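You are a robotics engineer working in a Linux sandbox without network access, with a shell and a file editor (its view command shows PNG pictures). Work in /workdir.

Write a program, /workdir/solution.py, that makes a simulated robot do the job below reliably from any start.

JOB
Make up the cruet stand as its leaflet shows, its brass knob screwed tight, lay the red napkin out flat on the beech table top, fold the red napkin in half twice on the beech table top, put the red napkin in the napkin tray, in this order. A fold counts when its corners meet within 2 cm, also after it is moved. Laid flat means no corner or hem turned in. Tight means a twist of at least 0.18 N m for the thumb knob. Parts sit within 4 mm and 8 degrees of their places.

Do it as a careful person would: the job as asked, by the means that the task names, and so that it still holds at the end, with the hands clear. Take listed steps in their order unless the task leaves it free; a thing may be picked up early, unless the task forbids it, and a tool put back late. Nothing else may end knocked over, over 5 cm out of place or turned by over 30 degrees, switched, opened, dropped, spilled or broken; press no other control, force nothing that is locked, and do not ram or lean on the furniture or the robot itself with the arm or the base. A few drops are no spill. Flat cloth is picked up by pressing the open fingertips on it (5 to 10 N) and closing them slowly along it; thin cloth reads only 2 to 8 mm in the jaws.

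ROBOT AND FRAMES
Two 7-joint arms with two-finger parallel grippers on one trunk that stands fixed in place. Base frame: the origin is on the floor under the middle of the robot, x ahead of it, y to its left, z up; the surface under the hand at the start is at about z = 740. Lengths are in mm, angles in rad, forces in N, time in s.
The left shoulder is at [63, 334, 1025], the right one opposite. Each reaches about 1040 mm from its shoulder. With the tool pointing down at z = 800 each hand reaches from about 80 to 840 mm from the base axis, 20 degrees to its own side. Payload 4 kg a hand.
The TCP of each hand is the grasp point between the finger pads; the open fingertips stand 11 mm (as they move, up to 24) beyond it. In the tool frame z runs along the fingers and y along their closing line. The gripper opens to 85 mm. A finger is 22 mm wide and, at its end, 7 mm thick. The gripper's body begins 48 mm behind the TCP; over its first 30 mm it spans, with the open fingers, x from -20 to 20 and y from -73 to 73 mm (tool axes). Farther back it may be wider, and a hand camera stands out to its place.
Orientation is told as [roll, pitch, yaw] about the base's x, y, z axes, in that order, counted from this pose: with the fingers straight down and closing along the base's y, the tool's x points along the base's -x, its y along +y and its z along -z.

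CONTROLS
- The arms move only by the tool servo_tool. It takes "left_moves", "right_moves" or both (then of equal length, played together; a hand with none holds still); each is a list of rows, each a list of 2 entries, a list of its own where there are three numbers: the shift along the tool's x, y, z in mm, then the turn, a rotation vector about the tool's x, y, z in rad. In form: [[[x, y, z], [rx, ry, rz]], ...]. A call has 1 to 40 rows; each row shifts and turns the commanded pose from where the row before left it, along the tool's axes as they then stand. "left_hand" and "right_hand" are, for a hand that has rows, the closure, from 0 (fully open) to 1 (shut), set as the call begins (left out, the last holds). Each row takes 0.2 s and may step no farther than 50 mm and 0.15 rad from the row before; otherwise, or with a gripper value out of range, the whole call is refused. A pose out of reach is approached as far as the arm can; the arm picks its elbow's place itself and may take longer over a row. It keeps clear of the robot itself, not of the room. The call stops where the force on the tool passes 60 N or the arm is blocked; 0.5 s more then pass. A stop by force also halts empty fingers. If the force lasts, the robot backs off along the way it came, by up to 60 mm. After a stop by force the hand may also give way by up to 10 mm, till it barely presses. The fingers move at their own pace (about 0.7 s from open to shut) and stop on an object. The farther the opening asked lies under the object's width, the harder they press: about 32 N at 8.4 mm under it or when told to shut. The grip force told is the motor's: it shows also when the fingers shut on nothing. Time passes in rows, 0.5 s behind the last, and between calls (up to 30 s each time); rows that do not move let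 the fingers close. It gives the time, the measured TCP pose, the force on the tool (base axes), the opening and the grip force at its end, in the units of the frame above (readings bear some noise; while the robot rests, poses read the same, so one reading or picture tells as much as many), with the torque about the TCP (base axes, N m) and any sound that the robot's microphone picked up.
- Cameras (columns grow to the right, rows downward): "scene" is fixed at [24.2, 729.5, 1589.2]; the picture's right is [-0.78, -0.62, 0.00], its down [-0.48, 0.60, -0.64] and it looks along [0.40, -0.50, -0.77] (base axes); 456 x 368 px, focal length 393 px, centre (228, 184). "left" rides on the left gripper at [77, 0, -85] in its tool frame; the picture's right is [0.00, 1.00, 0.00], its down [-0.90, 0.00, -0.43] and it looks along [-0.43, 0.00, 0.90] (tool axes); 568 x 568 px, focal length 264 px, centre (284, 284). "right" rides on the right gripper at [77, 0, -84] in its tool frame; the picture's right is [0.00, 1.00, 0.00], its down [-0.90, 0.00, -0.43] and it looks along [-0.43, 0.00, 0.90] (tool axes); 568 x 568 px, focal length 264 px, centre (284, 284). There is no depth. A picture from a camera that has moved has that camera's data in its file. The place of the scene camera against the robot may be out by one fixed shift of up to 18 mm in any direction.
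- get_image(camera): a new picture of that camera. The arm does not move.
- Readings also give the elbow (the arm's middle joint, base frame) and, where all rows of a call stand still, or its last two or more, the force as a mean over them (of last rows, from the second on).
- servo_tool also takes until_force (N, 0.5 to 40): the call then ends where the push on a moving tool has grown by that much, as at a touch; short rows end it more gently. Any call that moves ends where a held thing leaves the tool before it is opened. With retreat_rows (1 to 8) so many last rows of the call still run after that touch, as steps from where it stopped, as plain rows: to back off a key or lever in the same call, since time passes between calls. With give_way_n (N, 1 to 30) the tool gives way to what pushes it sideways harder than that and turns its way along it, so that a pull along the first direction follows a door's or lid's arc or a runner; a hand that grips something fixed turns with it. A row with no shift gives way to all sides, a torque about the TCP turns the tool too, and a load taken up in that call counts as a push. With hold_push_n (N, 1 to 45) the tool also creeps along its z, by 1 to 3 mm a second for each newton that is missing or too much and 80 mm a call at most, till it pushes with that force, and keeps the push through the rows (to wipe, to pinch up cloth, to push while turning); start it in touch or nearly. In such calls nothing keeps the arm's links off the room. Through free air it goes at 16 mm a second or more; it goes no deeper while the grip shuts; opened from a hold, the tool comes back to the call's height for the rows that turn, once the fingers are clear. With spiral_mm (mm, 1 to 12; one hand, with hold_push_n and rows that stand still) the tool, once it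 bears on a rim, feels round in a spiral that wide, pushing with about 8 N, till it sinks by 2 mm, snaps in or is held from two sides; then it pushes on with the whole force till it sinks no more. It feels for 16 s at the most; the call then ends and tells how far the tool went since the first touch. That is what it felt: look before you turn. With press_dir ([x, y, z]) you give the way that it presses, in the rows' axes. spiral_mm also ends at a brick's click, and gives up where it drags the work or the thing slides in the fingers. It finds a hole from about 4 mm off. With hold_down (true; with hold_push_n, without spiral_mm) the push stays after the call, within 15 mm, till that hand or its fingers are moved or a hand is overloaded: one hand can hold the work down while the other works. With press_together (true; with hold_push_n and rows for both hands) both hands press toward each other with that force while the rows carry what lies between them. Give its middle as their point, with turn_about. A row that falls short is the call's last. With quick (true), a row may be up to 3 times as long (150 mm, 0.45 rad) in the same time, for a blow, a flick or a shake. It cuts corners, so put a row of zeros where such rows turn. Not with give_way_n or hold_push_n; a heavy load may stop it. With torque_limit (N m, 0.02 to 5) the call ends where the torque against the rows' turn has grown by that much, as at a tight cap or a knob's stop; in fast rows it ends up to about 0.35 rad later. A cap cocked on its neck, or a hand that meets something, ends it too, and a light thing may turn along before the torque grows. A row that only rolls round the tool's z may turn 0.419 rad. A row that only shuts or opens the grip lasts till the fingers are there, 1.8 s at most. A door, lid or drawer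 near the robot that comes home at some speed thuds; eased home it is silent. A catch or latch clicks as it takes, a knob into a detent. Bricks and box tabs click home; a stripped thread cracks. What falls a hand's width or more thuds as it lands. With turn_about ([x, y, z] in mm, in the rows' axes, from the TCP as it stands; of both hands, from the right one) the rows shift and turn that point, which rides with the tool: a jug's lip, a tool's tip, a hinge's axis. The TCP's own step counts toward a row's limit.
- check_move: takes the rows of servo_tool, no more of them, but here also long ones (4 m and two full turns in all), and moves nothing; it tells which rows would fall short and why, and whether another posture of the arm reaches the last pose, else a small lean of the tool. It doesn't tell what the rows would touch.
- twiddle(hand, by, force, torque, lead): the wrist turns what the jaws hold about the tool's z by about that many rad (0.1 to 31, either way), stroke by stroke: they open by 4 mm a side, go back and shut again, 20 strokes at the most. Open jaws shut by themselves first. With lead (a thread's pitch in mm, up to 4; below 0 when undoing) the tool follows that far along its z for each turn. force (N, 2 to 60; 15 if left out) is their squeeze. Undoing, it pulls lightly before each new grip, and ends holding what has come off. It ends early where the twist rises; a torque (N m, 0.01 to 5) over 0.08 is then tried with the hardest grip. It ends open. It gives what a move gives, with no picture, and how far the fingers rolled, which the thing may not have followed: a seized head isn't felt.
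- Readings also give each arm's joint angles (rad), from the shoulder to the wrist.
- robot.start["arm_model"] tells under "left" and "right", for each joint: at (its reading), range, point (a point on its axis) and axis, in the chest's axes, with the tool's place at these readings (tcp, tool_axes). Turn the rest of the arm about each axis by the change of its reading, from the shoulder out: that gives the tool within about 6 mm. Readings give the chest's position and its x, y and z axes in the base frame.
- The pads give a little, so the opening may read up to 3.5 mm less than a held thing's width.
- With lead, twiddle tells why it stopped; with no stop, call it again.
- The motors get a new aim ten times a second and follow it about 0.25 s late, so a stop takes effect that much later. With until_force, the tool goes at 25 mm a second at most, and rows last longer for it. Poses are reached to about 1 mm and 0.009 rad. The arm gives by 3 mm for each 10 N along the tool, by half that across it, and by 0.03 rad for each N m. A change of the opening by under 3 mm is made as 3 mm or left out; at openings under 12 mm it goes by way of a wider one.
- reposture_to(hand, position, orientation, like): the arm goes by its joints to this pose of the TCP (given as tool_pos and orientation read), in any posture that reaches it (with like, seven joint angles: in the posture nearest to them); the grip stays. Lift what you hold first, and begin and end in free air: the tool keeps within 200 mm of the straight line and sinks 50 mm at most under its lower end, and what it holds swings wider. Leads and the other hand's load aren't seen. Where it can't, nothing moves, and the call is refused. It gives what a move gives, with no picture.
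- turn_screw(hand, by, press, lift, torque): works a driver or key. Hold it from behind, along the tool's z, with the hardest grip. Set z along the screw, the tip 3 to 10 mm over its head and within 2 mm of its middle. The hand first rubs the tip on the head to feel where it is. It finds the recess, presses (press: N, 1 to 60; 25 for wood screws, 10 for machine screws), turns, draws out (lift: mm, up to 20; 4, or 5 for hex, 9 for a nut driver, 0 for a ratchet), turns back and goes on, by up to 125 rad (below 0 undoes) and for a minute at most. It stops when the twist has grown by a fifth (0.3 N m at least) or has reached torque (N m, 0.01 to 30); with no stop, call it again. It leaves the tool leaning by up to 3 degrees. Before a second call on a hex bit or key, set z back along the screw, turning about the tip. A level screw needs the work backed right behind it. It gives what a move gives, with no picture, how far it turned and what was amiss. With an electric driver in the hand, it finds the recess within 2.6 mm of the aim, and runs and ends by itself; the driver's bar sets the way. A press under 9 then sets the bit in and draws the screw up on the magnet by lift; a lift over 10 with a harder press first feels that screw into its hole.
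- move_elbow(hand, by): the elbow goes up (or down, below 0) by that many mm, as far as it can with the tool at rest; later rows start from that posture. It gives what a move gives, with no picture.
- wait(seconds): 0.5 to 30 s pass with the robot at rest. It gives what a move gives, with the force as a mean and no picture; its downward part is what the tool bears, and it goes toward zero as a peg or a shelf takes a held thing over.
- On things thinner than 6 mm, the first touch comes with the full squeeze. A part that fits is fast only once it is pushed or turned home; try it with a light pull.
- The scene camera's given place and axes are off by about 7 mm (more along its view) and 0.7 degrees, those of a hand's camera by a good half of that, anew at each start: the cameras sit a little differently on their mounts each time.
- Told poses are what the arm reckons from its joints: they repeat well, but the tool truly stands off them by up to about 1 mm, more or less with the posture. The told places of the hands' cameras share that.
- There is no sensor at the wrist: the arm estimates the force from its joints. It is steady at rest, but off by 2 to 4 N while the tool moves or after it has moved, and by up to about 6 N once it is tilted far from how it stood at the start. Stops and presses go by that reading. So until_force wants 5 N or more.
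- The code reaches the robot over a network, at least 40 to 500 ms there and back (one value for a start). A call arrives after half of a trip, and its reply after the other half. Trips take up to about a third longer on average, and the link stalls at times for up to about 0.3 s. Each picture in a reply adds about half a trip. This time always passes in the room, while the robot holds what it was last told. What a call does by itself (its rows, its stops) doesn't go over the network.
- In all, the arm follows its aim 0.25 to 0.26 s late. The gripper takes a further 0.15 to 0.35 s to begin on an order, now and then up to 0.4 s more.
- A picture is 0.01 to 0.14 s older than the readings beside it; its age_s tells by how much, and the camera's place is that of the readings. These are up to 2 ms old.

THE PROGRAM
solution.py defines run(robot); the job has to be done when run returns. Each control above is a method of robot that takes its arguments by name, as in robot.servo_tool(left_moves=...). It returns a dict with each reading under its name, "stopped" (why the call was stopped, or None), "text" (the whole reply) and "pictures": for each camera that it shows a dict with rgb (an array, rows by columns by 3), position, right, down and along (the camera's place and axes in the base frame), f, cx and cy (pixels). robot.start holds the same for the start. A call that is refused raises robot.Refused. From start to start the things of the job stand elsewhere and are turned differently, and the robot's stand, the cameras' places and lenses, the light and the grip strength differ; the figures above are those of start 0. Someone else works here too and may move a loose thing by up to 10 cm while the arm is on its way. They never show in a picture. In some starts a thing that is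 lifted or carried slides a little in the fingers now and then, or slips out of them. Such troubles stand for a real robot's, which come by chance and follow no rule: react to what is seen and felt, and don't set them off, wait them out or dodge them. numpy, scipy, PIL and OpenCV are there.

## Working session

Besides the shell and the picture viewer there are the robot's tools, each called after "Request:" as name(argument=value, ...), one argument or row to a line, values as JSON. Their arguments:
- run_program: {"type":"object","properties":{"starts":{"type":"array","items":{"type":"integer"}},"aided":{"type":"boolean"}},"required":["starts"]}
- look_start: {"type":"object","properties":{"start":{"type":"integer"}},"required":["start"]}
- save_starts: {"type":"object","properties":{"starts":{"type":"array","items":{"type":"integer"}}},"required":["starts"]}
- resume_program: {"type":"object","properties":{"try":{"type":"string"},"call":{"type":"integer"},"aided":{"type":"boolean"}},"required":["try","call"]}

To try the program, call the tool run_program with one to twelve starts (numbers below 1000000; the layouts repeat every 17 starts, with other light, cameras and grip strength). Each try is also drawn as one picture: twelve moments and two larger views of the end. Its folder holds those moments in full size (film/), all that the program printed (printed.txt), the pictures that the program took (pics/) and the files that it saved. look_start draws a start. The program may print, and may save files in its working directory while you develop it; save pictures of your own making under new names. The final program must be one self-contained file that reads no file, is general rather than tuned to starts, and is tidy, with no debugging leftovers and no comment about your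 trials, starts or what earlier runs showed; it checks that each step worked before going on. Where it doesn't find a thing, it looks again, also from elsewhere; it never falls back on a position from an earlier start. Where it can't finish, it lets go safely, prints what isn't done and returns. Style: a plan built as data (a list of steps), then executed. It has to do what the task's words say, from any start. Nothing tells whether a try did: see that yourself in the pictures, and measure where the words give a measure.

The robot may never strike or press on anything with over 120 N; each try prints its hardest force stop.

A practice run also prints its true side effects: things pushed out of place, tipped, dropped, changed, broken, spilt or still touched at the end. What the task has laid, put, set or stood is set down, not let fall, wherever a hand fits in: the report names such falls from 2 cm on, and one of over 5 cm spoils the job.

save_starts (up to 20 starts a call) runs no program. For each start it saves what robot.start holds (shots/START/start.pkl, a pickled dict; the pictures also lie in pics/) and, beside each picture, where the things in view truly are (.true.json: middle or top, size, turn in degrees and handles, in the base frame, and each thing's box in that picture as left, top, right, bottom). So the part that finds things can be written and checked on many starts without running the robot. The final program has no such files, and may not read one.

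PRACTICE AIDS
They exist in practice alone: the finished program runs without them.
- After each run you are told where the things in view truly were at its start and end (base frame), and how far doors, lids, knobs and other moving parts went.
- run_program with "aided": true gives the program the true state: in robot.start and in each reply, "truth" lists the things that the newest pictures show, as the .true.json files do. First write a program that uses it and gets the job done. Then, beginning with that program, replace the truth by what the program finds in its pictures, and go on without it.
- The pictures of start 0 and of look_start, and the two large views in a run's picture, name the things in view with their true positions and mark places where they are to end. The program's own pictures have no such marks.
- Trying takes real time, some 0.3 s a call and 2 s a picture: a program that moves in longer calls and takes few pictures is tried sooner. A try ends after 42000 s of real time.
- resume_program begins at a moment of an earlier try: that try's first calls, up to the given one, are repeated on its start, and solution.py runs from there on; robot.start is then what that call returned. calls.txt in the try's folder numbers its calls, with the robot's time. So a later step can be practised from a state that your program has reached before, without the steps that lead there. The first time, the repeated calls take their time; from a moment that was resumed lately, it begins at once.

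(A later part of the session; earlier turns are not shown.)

```bash
cd /workdir; cat src/z_dev.py exp/c4.py exp/c5.py; sed -n 1,60p exp/cl.py; cat mk.sh sh.sh lg.sh
```

```text
# ---- development aids
import time as _time, json as _json, pickle as _pickle, os as _os
_call=Body.call
_n=[0]
def log(*a):
    with open('log.txt','a') as f: _print(*a,file=f)
import builtins as _b
_print=_b.print
def _logged(self,control,**a):
    t=_time.time(); r=_call(self,control,**a); _n[0]+=1
    hs=[h for h in HANDS if h+'_moves' in a or a.get('hand')==h]
    if control=='get_image':
        if SAVE_PICS:
            c=dict(r['pictures'][a['camera']]); c['png']=cv2.imencode('.png',c.pop('rgb'))[1]
            with open('data.pkl','ab') as f: _pickle.dump(dict(n=_n[0],cam=a['camera'],pic=c,truth=r.get('truth'),tag=TAG[0],now={k:v for k,v in self.now.items() if k.startswith(('left_','right_'))}),f)
        n=[t for t in (r.get('truth') or []) if t['name']=='red napkin']
        if DEV_LOG: log(f'#{_n[0]}   pic',a['camera'],*([n[0].get('own_corners'),n[0].get('lies_open')] if n else []))
        return r
    extra={k:str(v)[:150] for k,v in r.items() if not k.startswith(('left_','right_','chest','left joints','right joints','stopped')) and k not in('text','truth','pictures','time_s')}
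    if DEV_LOG and 'time_s' in r: log(f"#{_n[0]} {r['time_s']} {control[:5]}",*[f"{h[0].upper()}{len(a.get(h+'_moves',[]))} {np.round(r[h+'_tool_pos'],1).tolist()} {np.round(r[h+'_orientation'],2).tolist()} q{np.round(r[h+'_joint angles'][3:],1).tolist()} F{np.round(r[h+'_wrist_force']).astype(int).tolist()} w{r[h+'_grip_width']} g{r[h+'_grip_force']}" for h in hs],(r['stopped'] or '')[:75],f'[{_time.time()-t:.0f}s]',extra or '')
    return r
DEV_LOG=True
SAVE_PICS=True
TAG=['']
Body.call=_logged
_init=Body.__init__
def _init2(self,robot):
    if 'arm_model' not in robot.start:
        robot.start['arm_model']=_pickle.load(open('/workdir/shots/0/start.pkl','rb'))['arm_model']
    if 'left_tool_pos' not in robot.start: robot.start.update(robot.wait(seconds=0.5))
    _init(self,robot)
Body.__init__=_init2
def thing(b,name):
    for t in b.now.get('truth') or []:
        if t['name']==name and 'centre' in t: return t
def pic(b,c): return b.call('get_image',camera=c)['pictures'][c]
def DEV(*a): pass
KN={}
def T(b):
    for t in b.now.get('truth') or []:
        if 'centre' in t: KN[t['name']]=t
def cmp(tag,part):
    t=KN.get(part.shape.name)
    log('   ',tag,part.shape.name,np.round(part.middle,1),'tilt',round(np.degrees(part.tilt)),'axis',np.round(part.axis,2),'score',round(part.score,2),*(['err',np.round(part.middle-t['centre'],1),'true tilt',t['tilt']] if t else []))
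def wrapm(cls,name,after):
    f=getattr(cls,name)
    def g(self,*a,**k):
        r=f(self,*a,**k); after(self,r,*a); return r
    setattr(cls,name,g)
wrapm(Workplace,'look',lambda s,r,*a:T(s.body))
wrapm(Cruet,'examine',lambda s,r,*a:cmp('EXAM',r))
def _pres(s,r,shape,entry):
    TAG[0]='aimed:'+shape.name; s.place.look('left'); TAG[0]=''
    st=KN['cruet stand']; y=np.radians(st['yaw']); c=np.array(st['centre']); t=np.array(KN[shape.name]['centre'])
    goal=min([c+54.5*heading(y+np.pi/4+i*np.pi/2) for i in range(4)]+[c],key=lambda g:apart(g,t)); R=s.body.pose('left')[1]
    log('    AIM',shape.name,'miss(tool)',np.round(R.T@at(t-goal,0),1)[:2],'hand err',np.round(R.T@(s.in_hand().middle-t),1),'stand err',np.round(R.T@at(s.stand.middle-c,0),1)[:2],'score',round(s.held.score,2))
wrapm(Cruet,'present',_pres)
def _home(s,r,v,sh):
    p=fit_outline(v,s.home(sh),np.eye(3),[1,1,3,FIXED,FIXED],(5,3,2)); log('    HOME',sh.name,r,np.round(p.middle-s.home(sh).middle,1),round(p.score,2),round(p.shows_in(v),2))
wrapm(Cruet,'is_home',_home)
wrapm(Cruet,'knob_height',lambda s,r:log('    KNOBH',r,KN['thumb knob']['centre']))
wrapm(Cruet,'survey',lambda s,r:log('    SURV',*["%s %.0f t%.0f %.2f"%(p.shape.name[:4],np.linalg.norm(p.middle-KN[p.shape.name]["centre"]),p.tilt,p.score) for p in s.loose.values()]))
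def attempt(c,name,f,*a,tries=3):
    for i in range(tries):
        log('== STEP',name)
        try: f(*a); return True
        except Failed as e:
            log('!! FAILED',name,e); print('retry',name,':',e)
            try: c.let_go()
            except Failed as e: log('!! LETGO FAILED',e); print('letgo',e)
    print('GAVE UP',name); return False
def cruet_steps(c):
    return [('survey',c.survey),('post',c.fit,POST),('knob',c.start_knob),('tighten',c.tighten_knob)]+[('reach',c.bring_stand_in_reach)]+[(s.name,c.fit,s) for s in BOTTLES]+[('away',c.clear_stand_away),('tighten',c.tighten_knob),('check',c.check)]
def run(robot):
    w=Workplace(robot); c=Cruet(w)
    for st in cruet_steps(c):
        if not attempt(c,*st): return
    print('done')
def run(robot):
    w=Workplace(robot); c=Cruet(w)
    for st in cruet_steps(c):
        if not attempt(c,*st): return
    w.park('left')
    TAG[0]='rsurvey'
    views=[w.view_from('right',[x,y,1060],down(0,lean)) for x,y,lean in ((420,-350,0),(420,-50,0),(600,-50,0.2),(600,-350,0.2))]
    calibrate(w.eyes['right'],views)
    t=w.table
    _pickle.dump(dict(eyes={h:(e.mount,e.beech) for h,e in w.eyes.items()},table=dict(t.__dict__),stand=(c.stand.middle,c.stand.angle,c.stand.tints),board=c.board),open('state.pkl','wb'))
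    print('done at call',_n[0],'front',t.front,'left',t.left,'stand',c.stand.middle.round())
# dev cloth helpers
KN={}
def nap(b):
    t=thing(b,'red napkin')
    if t: KN['red napkin']=t
    return KN.get('red napkin')
def corners(b): return np.array(nap(b)['own_corners'])
def ortho(p,c,half=260,mm=1.0,z=741):
    n=int(2*half/mm); g=(np.arange(n)-n/2+.5)*mm
    P=np.stack([c[0]-g[:,None]+0*g[None],c[1]-g[None]+0*g[:,None],np.full((n,n),z)],-1)-np.array(p['position'])
    d=P@np.array(p['along']); u=p['cx']-.5+p['f']*(P@np.array(p['right']))/d; v=p['cy']-.5+p['f']*(P@np.array(p['down']))/d
    return cv2.remap(np.ascontiguousarray(p['rgb']),u.astype(np.float32),v.astype(np.float32),cv2.INTER_CUBIC)
_s=[0]
def save(im,name):
    _s[0]+=1; cv2.imwrite(f's{_s[0]:02d}_{name}.png',im[:,:,::-1])
def snap(b,name,cam='scene',c=(520,60)):
    p=pic(b,cam); im=p['rgb']
    if cam=='scene':
        v=at(c,830)-p['position']; u=int(p['cx']+p['f']*(v@p['right'])/(v@p['along'])); w=int(p['cy']+p['f']*(v@p['down'])/(v@p['along']))
        im=cv2.resize(cv2.copyMakeBorder(im,130,130,130,130,0)[w:w+260,u:u+260],(520,520),interpolation=cv2.INTER_CUBIC)
    save(im,name)
def park(b,h):
    s=1 if h=='left' else -1
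    return at([400,s*400],1080),down(0)
def top(b,name,c,h='right'):
    o='left' if h=='right' else 'right'
    p=np.array([min(c[0]-10,600),c[1],1075.0])
    b.move({x:(at(b.aim[x][0],max(b.aim[x][0][2],930)),b.leaning(x,at(b.aim[x][0],max(b.aim[x][0][2],930)),b.aim[x][1])) for x in HANDS})
    if b.aim[o][0][2]<1000: b.go(o,at([min(b.aim[o][0][0],520),b.aim[o][0][1]+(150 if o=='left' else -150)],1000))
    b.move({o:(park(b,o)[0],b.aim[o][1])}); b.go(h,p,b.leaning(h,p,down(0)),opening=85,unwind=True)
    q=pic(b,h); im=ortho(q,c); C=corners(b)
    for i,k in enumerate(C):
        u=(int(260+c[1]-k[1]),int(260+c[0]-k[0])); cv2.circle(im,u,3,(0,255,255),-1); cv2.putText(im,str(i),(u[0]+4,u[1]-4),0,.5,(0,255,255),1)
    cv2.putText(im,f"{name} {nap(b)['lies_open']}",(4,510),0,.5,(0,255,0),1)
    save(im,name); print(name,'call',_n[0],'open',nap(b)['lies_open'],C.astype(int).tolist(),'sides',[int(np.linalg.norm(C[i]-C[i-1])) for i in range(4)],'diag',[int(np.linalg.norm(C[i]-C[i+2])) for i in (0,1)])
    return C
def tips(p,R,op=0):
    return np.array(p,float)-R[:,2]*tip_reach(op)+UP*11*abs(R[2,0])
def paxes(b,h,p,closing,prefer=None):
    best=None
    for yaw in (closing+np.pi/2,closing-np.pi/2):
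        for lean in sorted(np.arange(-0.7,0.71,0.05),key=abs):
            R=down(yaw,lean)
            if b.arms[h].stretch(tips(at(p,800),R),R)<0.97: break
        q=b.foresee(h,[(tips(at(p,760),R),R)])[0]
        cost=max(abs(wrap(q[6]))-2.2,0)*3+(0 if prefer is None else -np.cos(yaw-prefer))+(lean<-0.5)*3
        if best is None or cost<best[0]: best=(cost,R)
    return best[1]
def pinch(b,pts,R,op=48,F=6,z=741):
    b.move({h:(tips(at(p,860),R[h],op),b.leaning(h,tips(at(p,860),R[h],op),R[h],0.985)) for h,p in pts.items()},opening={h:op for h in pts},unwind=True)
    b.move({h:(tips(at(p,z+8),R[h],op),R[h]) for h,p in pts.items()},step=30)
    for h,p in pts.items(): b.settle(h,tips(at(p,z+8),R[h],op),R[h],1.0)
    b.play({h:[b.aim[h]]*6 for h in pts},hold_push_n=F)
    b.play({h:[b.aim[h]]*3 for h in pts},{h:0 for h in pts},hold_push_n=F)
    for h in pts: b.aim[h]=b.pose(h)
    b.play({h:[b.aim[h]] for h in pts},{h:0 for h in pts})
    print('pinched',[(h,b.width(h)) for h in pts])
def unpinch(b,hs,op=48,F=5):
    b.play({h:[b.aim[h]]*5 for h in hs},hold_push_n=F)
    b.play({h:[b.aim[h]]*3 for h in hs},{h:op for h in hs},hold_push_n=F)
#!/bin/bash
cd /workdir; (cat src/[a-y]_*.py src/z_dev.py; echo "S=${S:-0}"; cat "$@") > solution.py; python3 -m py_compile solution.py
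#!/bin/bash
rm -f /workdir/v/a.png
# sh.sh run cols scale : montage of s??_*.png of the latest (or given) run
cd /workdir; r=${3:-$(ls -d runs/* | tail -1)}; python3 m.py v/a.png ${1:-4} ${2:-0.7} $r/s[0-9]*.png
#!/bin/bash
# compact log of a run: lg.sh RUN from to
d=$(ls -d /workdir/runs/$1*|head -1); sed -n "${2:-1},${3:-999}p" $d/log.txt | sed 's/ q\[[^]]*\]//g; s/servo //; s/\.[0-9]\([],]\)/\1/g; s/, /,/g' | cut -c1-${4:-200}
```

```bash
cd /workdir; cat src/e_cruet.py; sed -n 60,200p exp/cl.py | grep -n "def \|^[A-Z]" 
```

```text
# ---------------------------------------------------------------- making up the cruet stand

PAD = 12.0
YAWS = np.radians(np.arange(0, 360, 7.5))
TIP_LEAN = np.radians(62)
THREAD_LEAD = 1.5
KNOB_TORQUES = (0.3, 0.3, 0.3, 0.24, 0.24, 0.22, 0.22)


class Cruet:
    """The left hand's work on the cruet stand."""

    hand = "left"

    def __init__(self, place):
        self.place, self.body = place, place.body
        self.stand, self.board, self.held = None, np.zeros((0, 3)), None
        self.loose, self.fitted, self.mirages, self.surveys = {}, [], [], 0

    # ---- looking

    def survey(self):
        """Look over the left half of the table from four sides, each time from a little elsewhere."""
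        place, eye = self.place, self.place.eyes[self.hand]
        aside = 45 * heading(2.4 * self.surveys) * min(self.surveys, 1)
        self.surveys += 1
        place.park("right")
        views = [place.view_from(self.hand, aside + [x, y, 1090], down(0, lean))
                 for x, y, lean in ((420, 470, 0), (420, 110, 0), (610, 110, 0.2), (610, 470, 0.2))]
        if self.stand is None:
            calibrate(eye, views)
            stand = find_stand(views)
            place.table = Table(views, stand)
            close = [place.view_from(self.hand, at(stand.middle - 20 * heading(yaw), 930), down(yaw))
                     for yaw in (0, 2.1, -2.1)]
            stand = read_wells(close, find_stand(close[-1:]))
            unmoved = [view for view in views + close if fit_stand([view], stand)[1] > 60]
            self.stand = refine_mount(eye, stand, views, unmoved)
        else:
            self.stand = find_stand(views, self.stand)
        self.loose = {}
        for shape in SHAPES:
            part = None if shape in self.fitted else self.search(views, shape)
            if part:
                self.loose[shape] = part
        if POST in self.loose and self.loose[POST].foot[2] > BOARD_TOP - 4:
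            self.board = fit_board(views, self.loose[POST])

    def search(self, views, shape, near=None):
        """Find a loose part on the table, else on the stand."""
        def allowed(points):
            fine = self.place.table.may_bear(points) & ((self.stand.outside_by(points) < 4) == on_stand)
            if near is not None:
                fine &= np.linalg.norm((points - near)[..., :2], axis=-1) < 140
            others = [part for part in self.loose.values() if part.shape is not shape] + self.fitted_parts()
            for other in others + [part for part in self.mirages if part.shape is shape]:
                for share in (-0.3, 0, 0.3):
                    along = other.middle + other.axis * share * other.shape.height
                    fine &= np.linalg.norm((points - along)[..., :2], axis=-1) > other.shape.radius + 6
            return fine

        for on_stand, grounds in ((False, [TABLE, BOARD_TOP] if shape is POST else [TABLE]),
                                  (True, [STAND_TOP, WELL_FLOOR])):
            part = find_part(views, shape, allowed, grounds)
            if part or near is not None and self.stand.outside_by(near) > 30:
                return part
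        return None

    def views_around(self, point, height):
        """Three pictures of a place: from either side, and last from over it."""
        return [self.place.view_from(self.hand, at(point + offset, height), TOOL_DOWN)
                for offset in ([10, -75, 0], [10, 75, 0], [0, 0, 0])]

    def examine(self, shape):
        """Find a loose part and take a close look at it."""
        for _ in range(5):
            if shape not in self.loose:
                self.survey()
            rough = self.loose.pop(shape, None)
            if rough is None:
                continue
            views = self.views_around(rough.middle, CLEAR + 14)
            found = self.search(views, shape, near=rough.middle)
            if found and apart(found.middle, rough.middle) < 30:
                part = study_part(views, found)
                if shape is KNOB and part.toppled and not part.inverted and part.axis @ rough.axis < 0:
                    part = Part(shape, part.middle, -part.swing, part.score)
                if part.score > 0.35 and min(part.shows_in([view]) for view in views) > 0.1:
                    self.loose[shape] = part
                    return part
                self.mirages.append(found)
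            elif found:
                self.loose[shape] = found
        self.mirages = []
        raise Failed(f"the {shape.name} was not found")

    def home(self, shape):
        """A part as it sits when it is fitted."""
        if shape in BOTTLES:
            return Part(shape, self.stand.seat(shape.tint) + UP * shape.height / 2)
        return Part(shape, self.stand.middle + UP * (shape.height / 2 + (POST.height if shape is KNOB else 0)))

    def fitted_parts(self):
        return [self.home(shape) for shape in self.fitted]

    def look_at_stand(self):
        views = self.views_around(self.stand.middle - [25, 0, 0], 950)
        try:
            self.stand = find_stand(views, self.stand)
        except Failed:
            self.survey()
            views = self.views_around(self.stand.middle - [25, 0, 0], 950)
            self.stand = find_stand(views, self.stand)
        return views

    def is_home(self, views, shape):
        home = self.home(shape)
        part = fit_outline(views, home, np.eye(3), [1, 1, 3, FIXED, FIXED], (5, 3, 2))
        return part.score + 0.4 * part.shows_in(views) > 0.48 and np.linalg.norm(part.middle - home.middle) < 5

    # ---- choosing poses

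    def obstacles(self, without):
        parts = [part for part in (*self.loose.values(), *self.fitted_parts()) if part.shape is not without]
        return np.vstack([self.stand.cloud(), self.board, self.place.table.leaflet_cloud()]
                         + [part.cloud() for part in parts])

    def rate(self, poses, opening, cloud):
        """How good these poses are for the hand, by room around it, reach and wrist; below 0 is no good."""
        arm, worth, wrist = self.body.arms[self.hand], [], []
        for index, (position, axes) in enumerate(poses):
            near = cloud[np.linalg.norm(cloud - position, axis=1) < 330]
            room = clearance(position, axes, opening, near) if len(near) else np.inf
            if room < 1.5 or arm.stretch(position, axes) > 0.99:
                return -1.0
            joints, miss = self.body.foresee(self.hand, poses[:index + 1])
            worth.append(20 + min(room, 12) - min(miss, 30) - 30 * max(abs(joints[5]) - 1.85, 0))
            wrist.append(joints[6])
        winding = abs(wrap((max(wrist) + min(wrist)) / 2)) + np.ptp(wrist) / 2
        return min(worth) - 30 * max(winding - 2.6, 0)

    def grip_pose(self, part, axes):
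        """The pose that has a part's gripping place between the pads, with the fingers off the ground."""
        shape = part.shape
        height = shape.height - shape.grip_height if part.inverted else shape.grip_height
        position = part.foot + part.axis * height - PAD * axes[:, 2]
        ground = max(part.middle[2] - shape.half_height(part.tilt), TABLE)
        return at(position, max(position[2], ground + 2.5 + droop(axes, 2 * shape.radius))), axes

    def grip_from_above(self, part, leans=(0.0,), rises=(0.0,)):
        outward = bearing(part.middle - self.body.arms[self.hand].shoulder)
        lying = 0.3 < part.tilt < 2.8
        yaws = bearing(part.axis) + np.add.outer([0, np.pi], [-0.2, 0, 0.2]).ravel() if lying else YAWS
        cloud, opening = self.obstacles(part.shape), 2 * part.shape.radius + 18
        for lean, rise in itertools.product(leans, rises):
            options = [self.grip_pose(part.moved(UP * rise, np.eye(3)), down(yaw, lean, outward)) for yaw in yaws]
            rated = [(self.rate([pose], opening, cloud) + np.cos(yaw) - 40 * abs(pose[1][2, 1]) * (not lying)
                      - 10 * abs(pose[1][:, 1] @ part.axis) * lying, pose) for yaw, pose in zip(yaws, options)]
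            worth, pose = max(rated, key=lambda option: option[0])
            if worth > 5:
                return pose
        return None

    def tipping(self, part, way, cloud):
        """The worth, the grip and the last pose for tipping a part so that its end along `way` comes down."""
        shape = part.shape
        grip = self.grip_pose(part, down(way + np.pi, TIP_LEAN, way))
        swing = turn(np.cross(UP, heading(way)) * np.pi / 2)
        after = (grip[0] + UP * max(shape.grip_height - shape.radius, 3), swing @ grip[1])
        return self.rate([grip, after], 2 * shape.radius + 18, cloud), grip, after

    def tipping_ways(self, spot):
        """The headings in which the arm can tip a thing: about at right angles to its reach."""
        return bearing(spot - self.body.arms[self.hand].shoulder) + np.array([-1.2, -0.8, -1.6, 1.2, 0.8, 1.6])

    def best_tipping(self, part):
        """Hover over a part ready to tip it where it lies; None if the arm can't do that there."""
        ways = self.tipping_ways(part.middle) if part.inverted else [bearing(-part.axis)]
        cloud = self.obstacles(part.shape)
        options = sorted((self.tipping(part, way, cloud) for way in ways), key=lambda option: -option[0])
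        for worth, grip, after in options[:2]:
            if worth > 25:
                self.hover(part, grip, then=[after])
                if self.body.reaches(self.hand, [grip, (grip[0] + 60 * UP, grip[1]), (grip[0] + 60 * UP, after[1]), after]):
                    return grip, after
        return None

    def free_spots(self, cloud, here):
        """A few other places on the table with much room around them, at an easy reach; the best first."""
        table = self.place.table
        spots = mesh(np.arange(table.front + 90, table.leaflet_foot - 80, 20),
                     np.arange(table.left - 520, table.left - 60, 20), TABLE).reshape(-1, 3)
        room = np.linalg.norm(spots[:, None, :2] - cloud[None, ::3, :2], axis=2).min(1)
        reach = np.linalg.norm((spots - self.body.arms[self.hand].shoulder)[:, :2], axis=1)
        chosen = [here]
        for index in np.argsort(np.maximum(np.abs(reach - 510) - 60, 0) - np.minimum(room, 110)):
            if len(chosen) < 9 and room[index] > 45 and all(apart(spots[index], other) > 55 for other in chosen):
                chosen.append(spots[index])
        if len(chosen) == 1:
            raise Failed("there is no free spot on the table")
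        return chosen[1:]

    # ---- handling

    def in_hand(self):
        position, axes = self.body.pose(self.hand)
        return self.held.moved(position, axes)

    def hold(self, part):
        position, axes = self.body.pose(self.hand)
        self.held = part.moved(-axes.T @ position, axes.T)

    def check_width(self, shape):
        if not -8 < self.body.width(self.hand) - 2 * shape.radius < 9:
            raise Failed(f"the {shape.name} is not between the fingers")

    def hover(self, part, grip, then=()):
        self.place.travel(self.hand, *grip, CLEAR + droop(grip[1], 0), opening=2 * part.shape.radius + 18, then=then)

    def pick_up(self, part, grip):
        """Take a part that the hand hovers over."""
        body, place, hand, shape = self.body, self.place, self.hand, part.shape
        position, axes = grip
        place.lower(hand, position, axes)
        body.settle(hand, position, axes)
        views = [place.look(hand)]
        seen = fit_outline(views, part, np.eye(3), [3, 3, FIXED, FIXED, FIXED])
        if seen.shows_in(views) < 0.15 or apart(seen.middle, part.middle) > 6:
            raise Failed(f"the {shape.name} is no longer where it was")
        if apart(seen.middle, part.middle) < 2.5:
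            seen = part
        body.settle(hand, position + seen.middle - part.middle, axes)
        body.jaws(hand, 0)
        self.check_width(shape)
        del self.loose[shape]
        self.hold(seen)
        self.held = self.held.moved([0, -self.held.middle[1], 0], np.eye(3))
        body.shift(hand, 25 * UP, step=10)
        self.check_width(shape)

    def carry(self, position, axes):
        """Bring the held part over a position, above all else on the table."""
        level = CLEAR + max(np.linalg.norm(self.held.cloud(), axis=1).max(), droop(axes, 0))
        self.place.travel(self.hand, position, axes, level)
        self.check_width(self.held.shape)

    def release(self):
        self.body.jaws(self.hand, 2 * self.held.shape.radius + 14)
        self.held = None
        position, axes = self.body.aim[self.hand]
        above = at(position, max(position[2] + 15, CLEAR + droop(axes, 0)))
        self.body.go(self.hand, above, self.body.leaning(self.hand, above, axes, 0.99), step=25)

    def touch_down(self, lowest, highest, force=6):
        """Lower the hand till the part bears, which it can between two heights of the TCP; gives the height."""
        height = np.inf
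        for _ in range(6):
            touched = self.body.go(self.hand, at(self.body.aim[self.hand][0], lowest), until_force=force)
            before, height = height, self.body.pose(self.hand)[0][2]
            if not touched or height < highest or before - height < 3:
                break
        return height

    def set_down(self, spot, axes):
        """Put the held part on the table at a spot, with the hand in these axes."""
        part = self.held.moved(np.zeros(3), axes)
        position = at(spot, TABLE + part.shape.half_height(part.tilt)) - part.middle
        self.place.lower(self.hand, at(position, min(position[2] + 45, self.body.aim[self.hand][0][2])), axes)
        self.touch_down(position[2] - 12, position[2] + 8)
        self.loose[part.shape] = self.in_hand()
        self.release()

    def put_aside(self):
        """Take the held part to a free spot; unless it is upright, to one where it can be tipped up."""
        part, axes = self.in_hand(), self.body.aim[self.hand][1]
        shape, cloud = part.shape, self.obstacles(part.shape)
        spots = self.free_spots(cloud, part.middle)
        spot = spots[0]
        if part.toppled:
            def worth(option):
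                middles, swings = resting(shape, np.array([[*option[0][:2], option[1] + np.pi]]), TABLE, np.pi / 2)
                return round(self.tipping(Part(shape, middles[0], swings[0]), option[1], cloud)[0])

            spot, way = max(((spot, way) for spot in spots for way in self.tipping_ways(spot)), key=worth)
            if not part.inverted:
                axes = turn(UP * (way - bearing(-part.axis))) @ axes
        self.carry(at(spot - axes @ self.held.middle, CLEAR), axes)
        self.set_down(spot, axes)

    def fetch(self, shape):
        """Get a part upright into the hand, first standing it up or bringing it in reach if need be."""
        for _ in range(7):
            part = self.examine(shape)
            upright = part.tilt < 0.1 and part.score > (0.7 if shape is KNOB else 0.45)
            grip = self.grip_from_above(part) if upright else None
            if grip:
                self.hover(part, grip)
                return self.pick_up(part, grip)
            tip = self.best_tipping(part) if part.toppled else None
            if tip:
                grip, (_, tipped) = tip
                self.pick_up(part, grip)
                self.body.shift(self.hand, 35 * UP, step=15)
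                try:
                    self.body.go(self.hand, self.body.aim[self.hand][0], tipped, swing=0.1)
                except OutOfReach:
                    tipped = grip[1]
                self.set_down(part.middle, tipped)
                continue
            grip = self.grip_from_above(part, leans=(0.0, 0.25, 0.5), rises=(0, 5, 10))
            if grip is None:
                raise Failed(f"there is no room for the fingers around the {shape.name}")
            self.hover(part, grip)
            self.pick_up(part, grip)
            self.put_aside()
        raise Failed(f"the {shape.name} would not stand upright")

    def pose_over(self, foot, axes):
        """The TCP position that puts the held part's foot at a point."""
        return foot - axes @ self.held.foot

    def present(self, shape, entry):
        """Bring the held part's foot just over the place where it goes in, at the height `entry`."""
        cloud, home = self.obstacles(shape), self.home(shape)
        inward = bearing(self.stand.middle - home.middle) if shape in BOTTLES else 0.0

        def worth(yaw):
            poses = [(self.pose_over(at(home.foot, z), down(yaw)), down(yaw)) for z in (home.foot[2], entry + 10)]
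            rating = self.rate(poses, 2 * shape.radius + 14, cloud[cloud[:, 2] > STAND_TOP])
            return rating + 4 * np.cos(yaw - inward) if rating > 0 else -9

        yaw = max(YAWS, key=worth)
        if worth(yaw) < 0:
            raise Failed(f"the hand has no way to the place of the {shape.name}")
        axes = down(yaw)
        self.carry(self.pose_over(home.foot, axes), axes)
        view = self.place.look(self.hand)
        self.stand = find_stand([view], self.stand)
        if apart(self.home(shape).middle, home.middle) > 8:
            return self.present(shape, entry)
        slid = max((self.in_hand().moved(-UP * by, np.eye(3)) for by in range(-2, 22, 2)),
                   key=lambda part: fit_outline([view], part, axes, [FIXED] * 5, (2,)).score)
        seen = fit_outline([view], slid, axes, [0.1, FIXED, 3, FIXED, FIXED], (3, 2))
        if seen.score < (0.33 if shape is KNOB else 0.25):
            raise Failed(f"the {shape.name} has turned in the fingers")
        self.hold(seen)
        position = self.pose_over(at(self.home(shape).foot, entry + 6), axes)
        self.place.lower(self.hand, position, axes)
        self.body.settle(self.hand, position, axes)
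        return position[2] - 6

    def insert(self, shape, entry):
        """Lower the held part into its place, feeling for the opening if it meets the rim."""
        rim = self.present(shape, entry)
        seated = rim - entry + self.home(shape).foot[2]
        height = self.touch_down(seated - 8, rim + 4)
        if height > seated + 3:
            self.body.play({self.hand: [self.body.aim[self.hand]] * 2}, hold_push_n=8, spiral_mm=5)
            height = self.touch_down(seated - 8, seated + 4, force=9)
        if height > seated + 22:
            raise Failed(f"the {shape.name} does not go home")

    # ---- steps

    def fit(self, shape):
        """Put the post over the rod, or a bottle into the well of its colour."""
        if shape not in self.loose and self.is_home(self.look_at_stand(), shape):
            return self.fitted.append(shape)
        self.fetch(shape)
        self.insert(shape, STAND_TOP if shape in BOTTLES else ROD_TOP)
        self.release()
        if not self.is_home(self.look_at_stand(), shape):
            raise Failed(f"the {shape.name} does not sit in its place")
        self.fitted.append(shape)

    def knob_height(self):
        """How far the knob stands over its seat, or None if it isn't on the rod."""
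        views, home = self.look_at_stand(), self.home(KNOB)
        rough = max((home.moved(UP * rise, np.eye(3)) for rise in range(0, 15, 2)),
                    key=lambda part: part.shows_in(views, alone=True))
        part = fit_outline(views, rough, np.eye(3), [2, 2, 4, FIXED, FIXED], (4, 3, 2))
        on_rod = part.shows_in(views) > 0.3 and apart(part.middle, home.middle) < 4
        return part.middle[2] - home.middle[2] if on_rod else None

    def twist_knob(self, by, torque=KNOB_TORQUES[0]):
        """Turn the knob on; tells whether it came tight."""
        reply = self.body.call("twiddle", hand=self.hand, by=by, lead=THREAD_LEAD, torque=torque)
        self.body.aim[self.hand] = self.body.pose(self.hand)
        return "torque asked for" in (reply["stopped"] or "")

    def start_knob(self):
        if KNOB not in self.loose and self.knob_height() is not None:
            return
        self.fetch(KNOB)
        rim = self.present(KNOB, ROD_TOP)
        if self.touch_down(rim - 8, rim + 4, force=5) < rim - 6:
            raise Failed("the knob missed the rod")
        self.twist_knob(9)
        self.release()
        if self.knob_height() is None:
            raise Failed("the knob did not take the thread")

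    def tighten_knob(self):
        rise = self.knob_height()
        if rise is None:
            self.start_knob()
            rise = self.knob_height() or 0.0
        position = self.home(KNOB).middle + UP * (rise + PAD + 1)
        self.place.travel(self.hand, position, TOOL_DOWN, ROD_TOP + 55, opening=44)
        self.place.lower(self.hand, position, TOOL_DOWN)
        self.body.settle(self.hand, position, TOOL_DOWN)
        tight = any(self.twist_knob(31, torque) for torque in KNOB_TORQUES[0 if rise > 2 else 2:])
        self.body.shift(self.hand, 45 * UP, step=20)
        rise = self.knob_height()
        if not tight or rise is None or rise > 3.5:
            raise Failed("the knob is not screwed down tight")
        self.fitted = [shape for shape in self.fitted if shape is not KNOB] + [KNOB]

    def move_stand(self, spot):
        """Carry the stand by its top to a spot, just off the table."""
        body, place, hand = self.body, self.place, self.hand
        top, width = (self.home(KNOB).middle, 2 * KNOB.radius) if KNOB in self.fitted else (at(self.stand.middle, ROD_TOP - 3), 8)
        way = at(spot, 0) - at(top, 0)
        yaw = bearing(top + way / 2 - body.arms[hand].shoulder)
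        axes = min((body.leaning(hand, end + 50 * UP, down(yaw)) for end in (top, top + way)), key=lambda r: -r[2, 2])
        position = top - PAD * axes[:, 2] + UP * 11 * abs(axes[2, 0])
        place.travel(hand, position, axes, ROD_TOP + 55, opening=44)
        place.lower(hand, position, axes)
        body.jaws(hand, 0)
        if abs(body.width(hand) - width) > 7:
            raise Failed("the cruet stand is not between the fingers")
        body.shift(hand, 11 * UP, step=4)
        body.shift(hand, way, step=10)
        body.go(hand, position + way, step=4)
        body.jaws(hand, 44)
        body.shift(hand, 45 * UP, step=20)
        self.stand = Stand(top + way, self.stand.angle, self.stand.tints)
        self.look_at_stand()

    def stand_spots(self):
        """Places on the beech top to which the stand can be carried straight, past all that lies about."""
        table, here = self.place.table, self.stand.middle
        spots = mesh(np.arange(table.front + 100, table.leaflet_foot - 100, 10),
                     np.arange(table.left - 450, table.left - 95, 10), STAND_TOP).reshape(-1, 3)
        cloud = np.vstack([self.board, table.leaflet_cloud()[:1]] + [part.cloud() for part in self.loose.values()])
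        axes = turn(UP * (self.stand.angle - np.pi / 4))
        local, ways = (cloud[::2] - here) @ axes, (spots - here) @ axes
        least = np.minimum(np.abs(local[:, :2]).max(1) - 0.5, STAND_HALF + 10)
        free = [(np.abs(local - share * ways[:, None])[..., :2].max(2) > least).all(1) for share in np.linspace(0, 1, 16)]
        return spots[np.all(free, 0)]

    def bring_stand_in_reach(self):
        arm = self.body.arms[self.hand]

        def stretch(middle):
            return max(arm.stretch(at(middle + self.stand.well(index) - self.stand.middle, 860), TOOL_DOWN)
                       for index in range(4))

        if stretch(self.stand.middle) > 0.995:
            spots = [spot for spot in self.stand_spots() if stretch(spot) < 0.97]
            if spots:
                self.move_stand(min(spots, key=lambda spot: apart(spot, self.stand.middle)))

    def clear_stand_away(self):
        """Move the finished stand to the left, so that the middle of the table is free."""
        arm = self.body.arms[self.hand]
        spots = [spot for spot in self.stand_spots() if arm.stretch(at(spot, 930), TOOL_DOWN) < 0.97]
        if spots:
            best = max(spots, key=lambda spot: spot[1] - 0.1 * apart(spot, self.stand.middle))
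            if best[1] > self.stand.middle[1] + 25:
                self.move_stand(best)

    def check(self):
        """Make sure that all parts still sit in their places."""
        views = self.look_at_stand()
        for shape in BOTTLES:
            if not self.is_home(views, shape):
                self.fitted = [other for other in self.fitted if other is not shape]
                self.fit(shape)

    def let_go(self):
        """Set down what the hand still holds and draw it clear; what is known of the parts no longer counts."""
        body, hand = self.body, self.hand
        body.play({hand: [body.aim[hand]] * 3})
        if self.held is not None and body.width(hand) > 8:
            try:
                self.put_aside()
            except Failed:
                self.touch_down(TABLE + 20, TABLE + 30)
        self.held, self.loose = None, {}
        body.jaws(hand, max(body.width(hand) + 14, 44))
        self.place.withdraw(hand)
3:def rise(b,hs,by,step=20): b.move({h:(b.aim[h][0]+UP*by,None) for h in hs},step=step)
4:def both(b,x,yc,z,sep,Y,lean=0,**k):
9:def tipsep(b): return float(np.linalg.norm((b.pose('left')[0]+24*b.pose('left')[1][:,2])-(b.pose('right')[0]+24*b.pose('right')[1][:,2])))
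10:def yaw_of(R): return bearing(R[:,1])-np.pi/2
11:def stroke(b,pts,ways,R,F=5,op=0,rows=8):
18:def show(b,n): pic(b,'scene'); C=corners(b); print(n,C.astype(int).tolist(),'gaps',[int(np.linalg.norm(C[i]-C[j])) for i,j in ((0,1),(2,3),(0,3),(1,2),(0,2),(1,3))]); return C
19:def one(b,h,p,R,**k): return b.go(h,np.array(p,float)-24*R[:,2],R,**k)
20:def duo(b,mid,ang,sep,R0,ang0,**k):
26:def tipxy(b,h): return b.pose(h)[0]+24*b.pose(h)[1][:,2]
27:def lay_line(b,mid,n,ang,sep,R,path,step=18):
30:def _play2(self,*a,**k):
35:Body.play=_play2
36:def close_look(b,h,name,p,yaw=None,z=860,half=90):
39:def workplace(robot,s=0):
45:def hover(b,pts,R,op,z=749):
49:def nip(b,hs,F=8):
55:def scoop(b,edges,inward,R0,op=50,steps=(42,34,26,18),F=6,dh=1.5,out=4,tag=None,z0=860):
57:    def pose(h,w,z):
76:def carry(b,T,R0,n,way,step=18):
83:def gaps(b,n):
85:def DEV(nk,tag):
90:DEVCAMS={}
91:def look(nk,name):
97:def shove(b,frm,to,z=790):
99:def rel(b,n,shot=True):
103:def DEV(nk,tag):
107:def scoop2(nk,edges,inward,axes,ops,F=6,dh=1.5,out=4,rise=0,each=None):
109:    def poses(w):
113:    def press(P,rows,w=None):
122:def DEV(nk,tag):
130:def pat(nk,h,p,F=10,op=0):
132:VERB=[1]
133:def DEV(nk,tag,level=1):
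```

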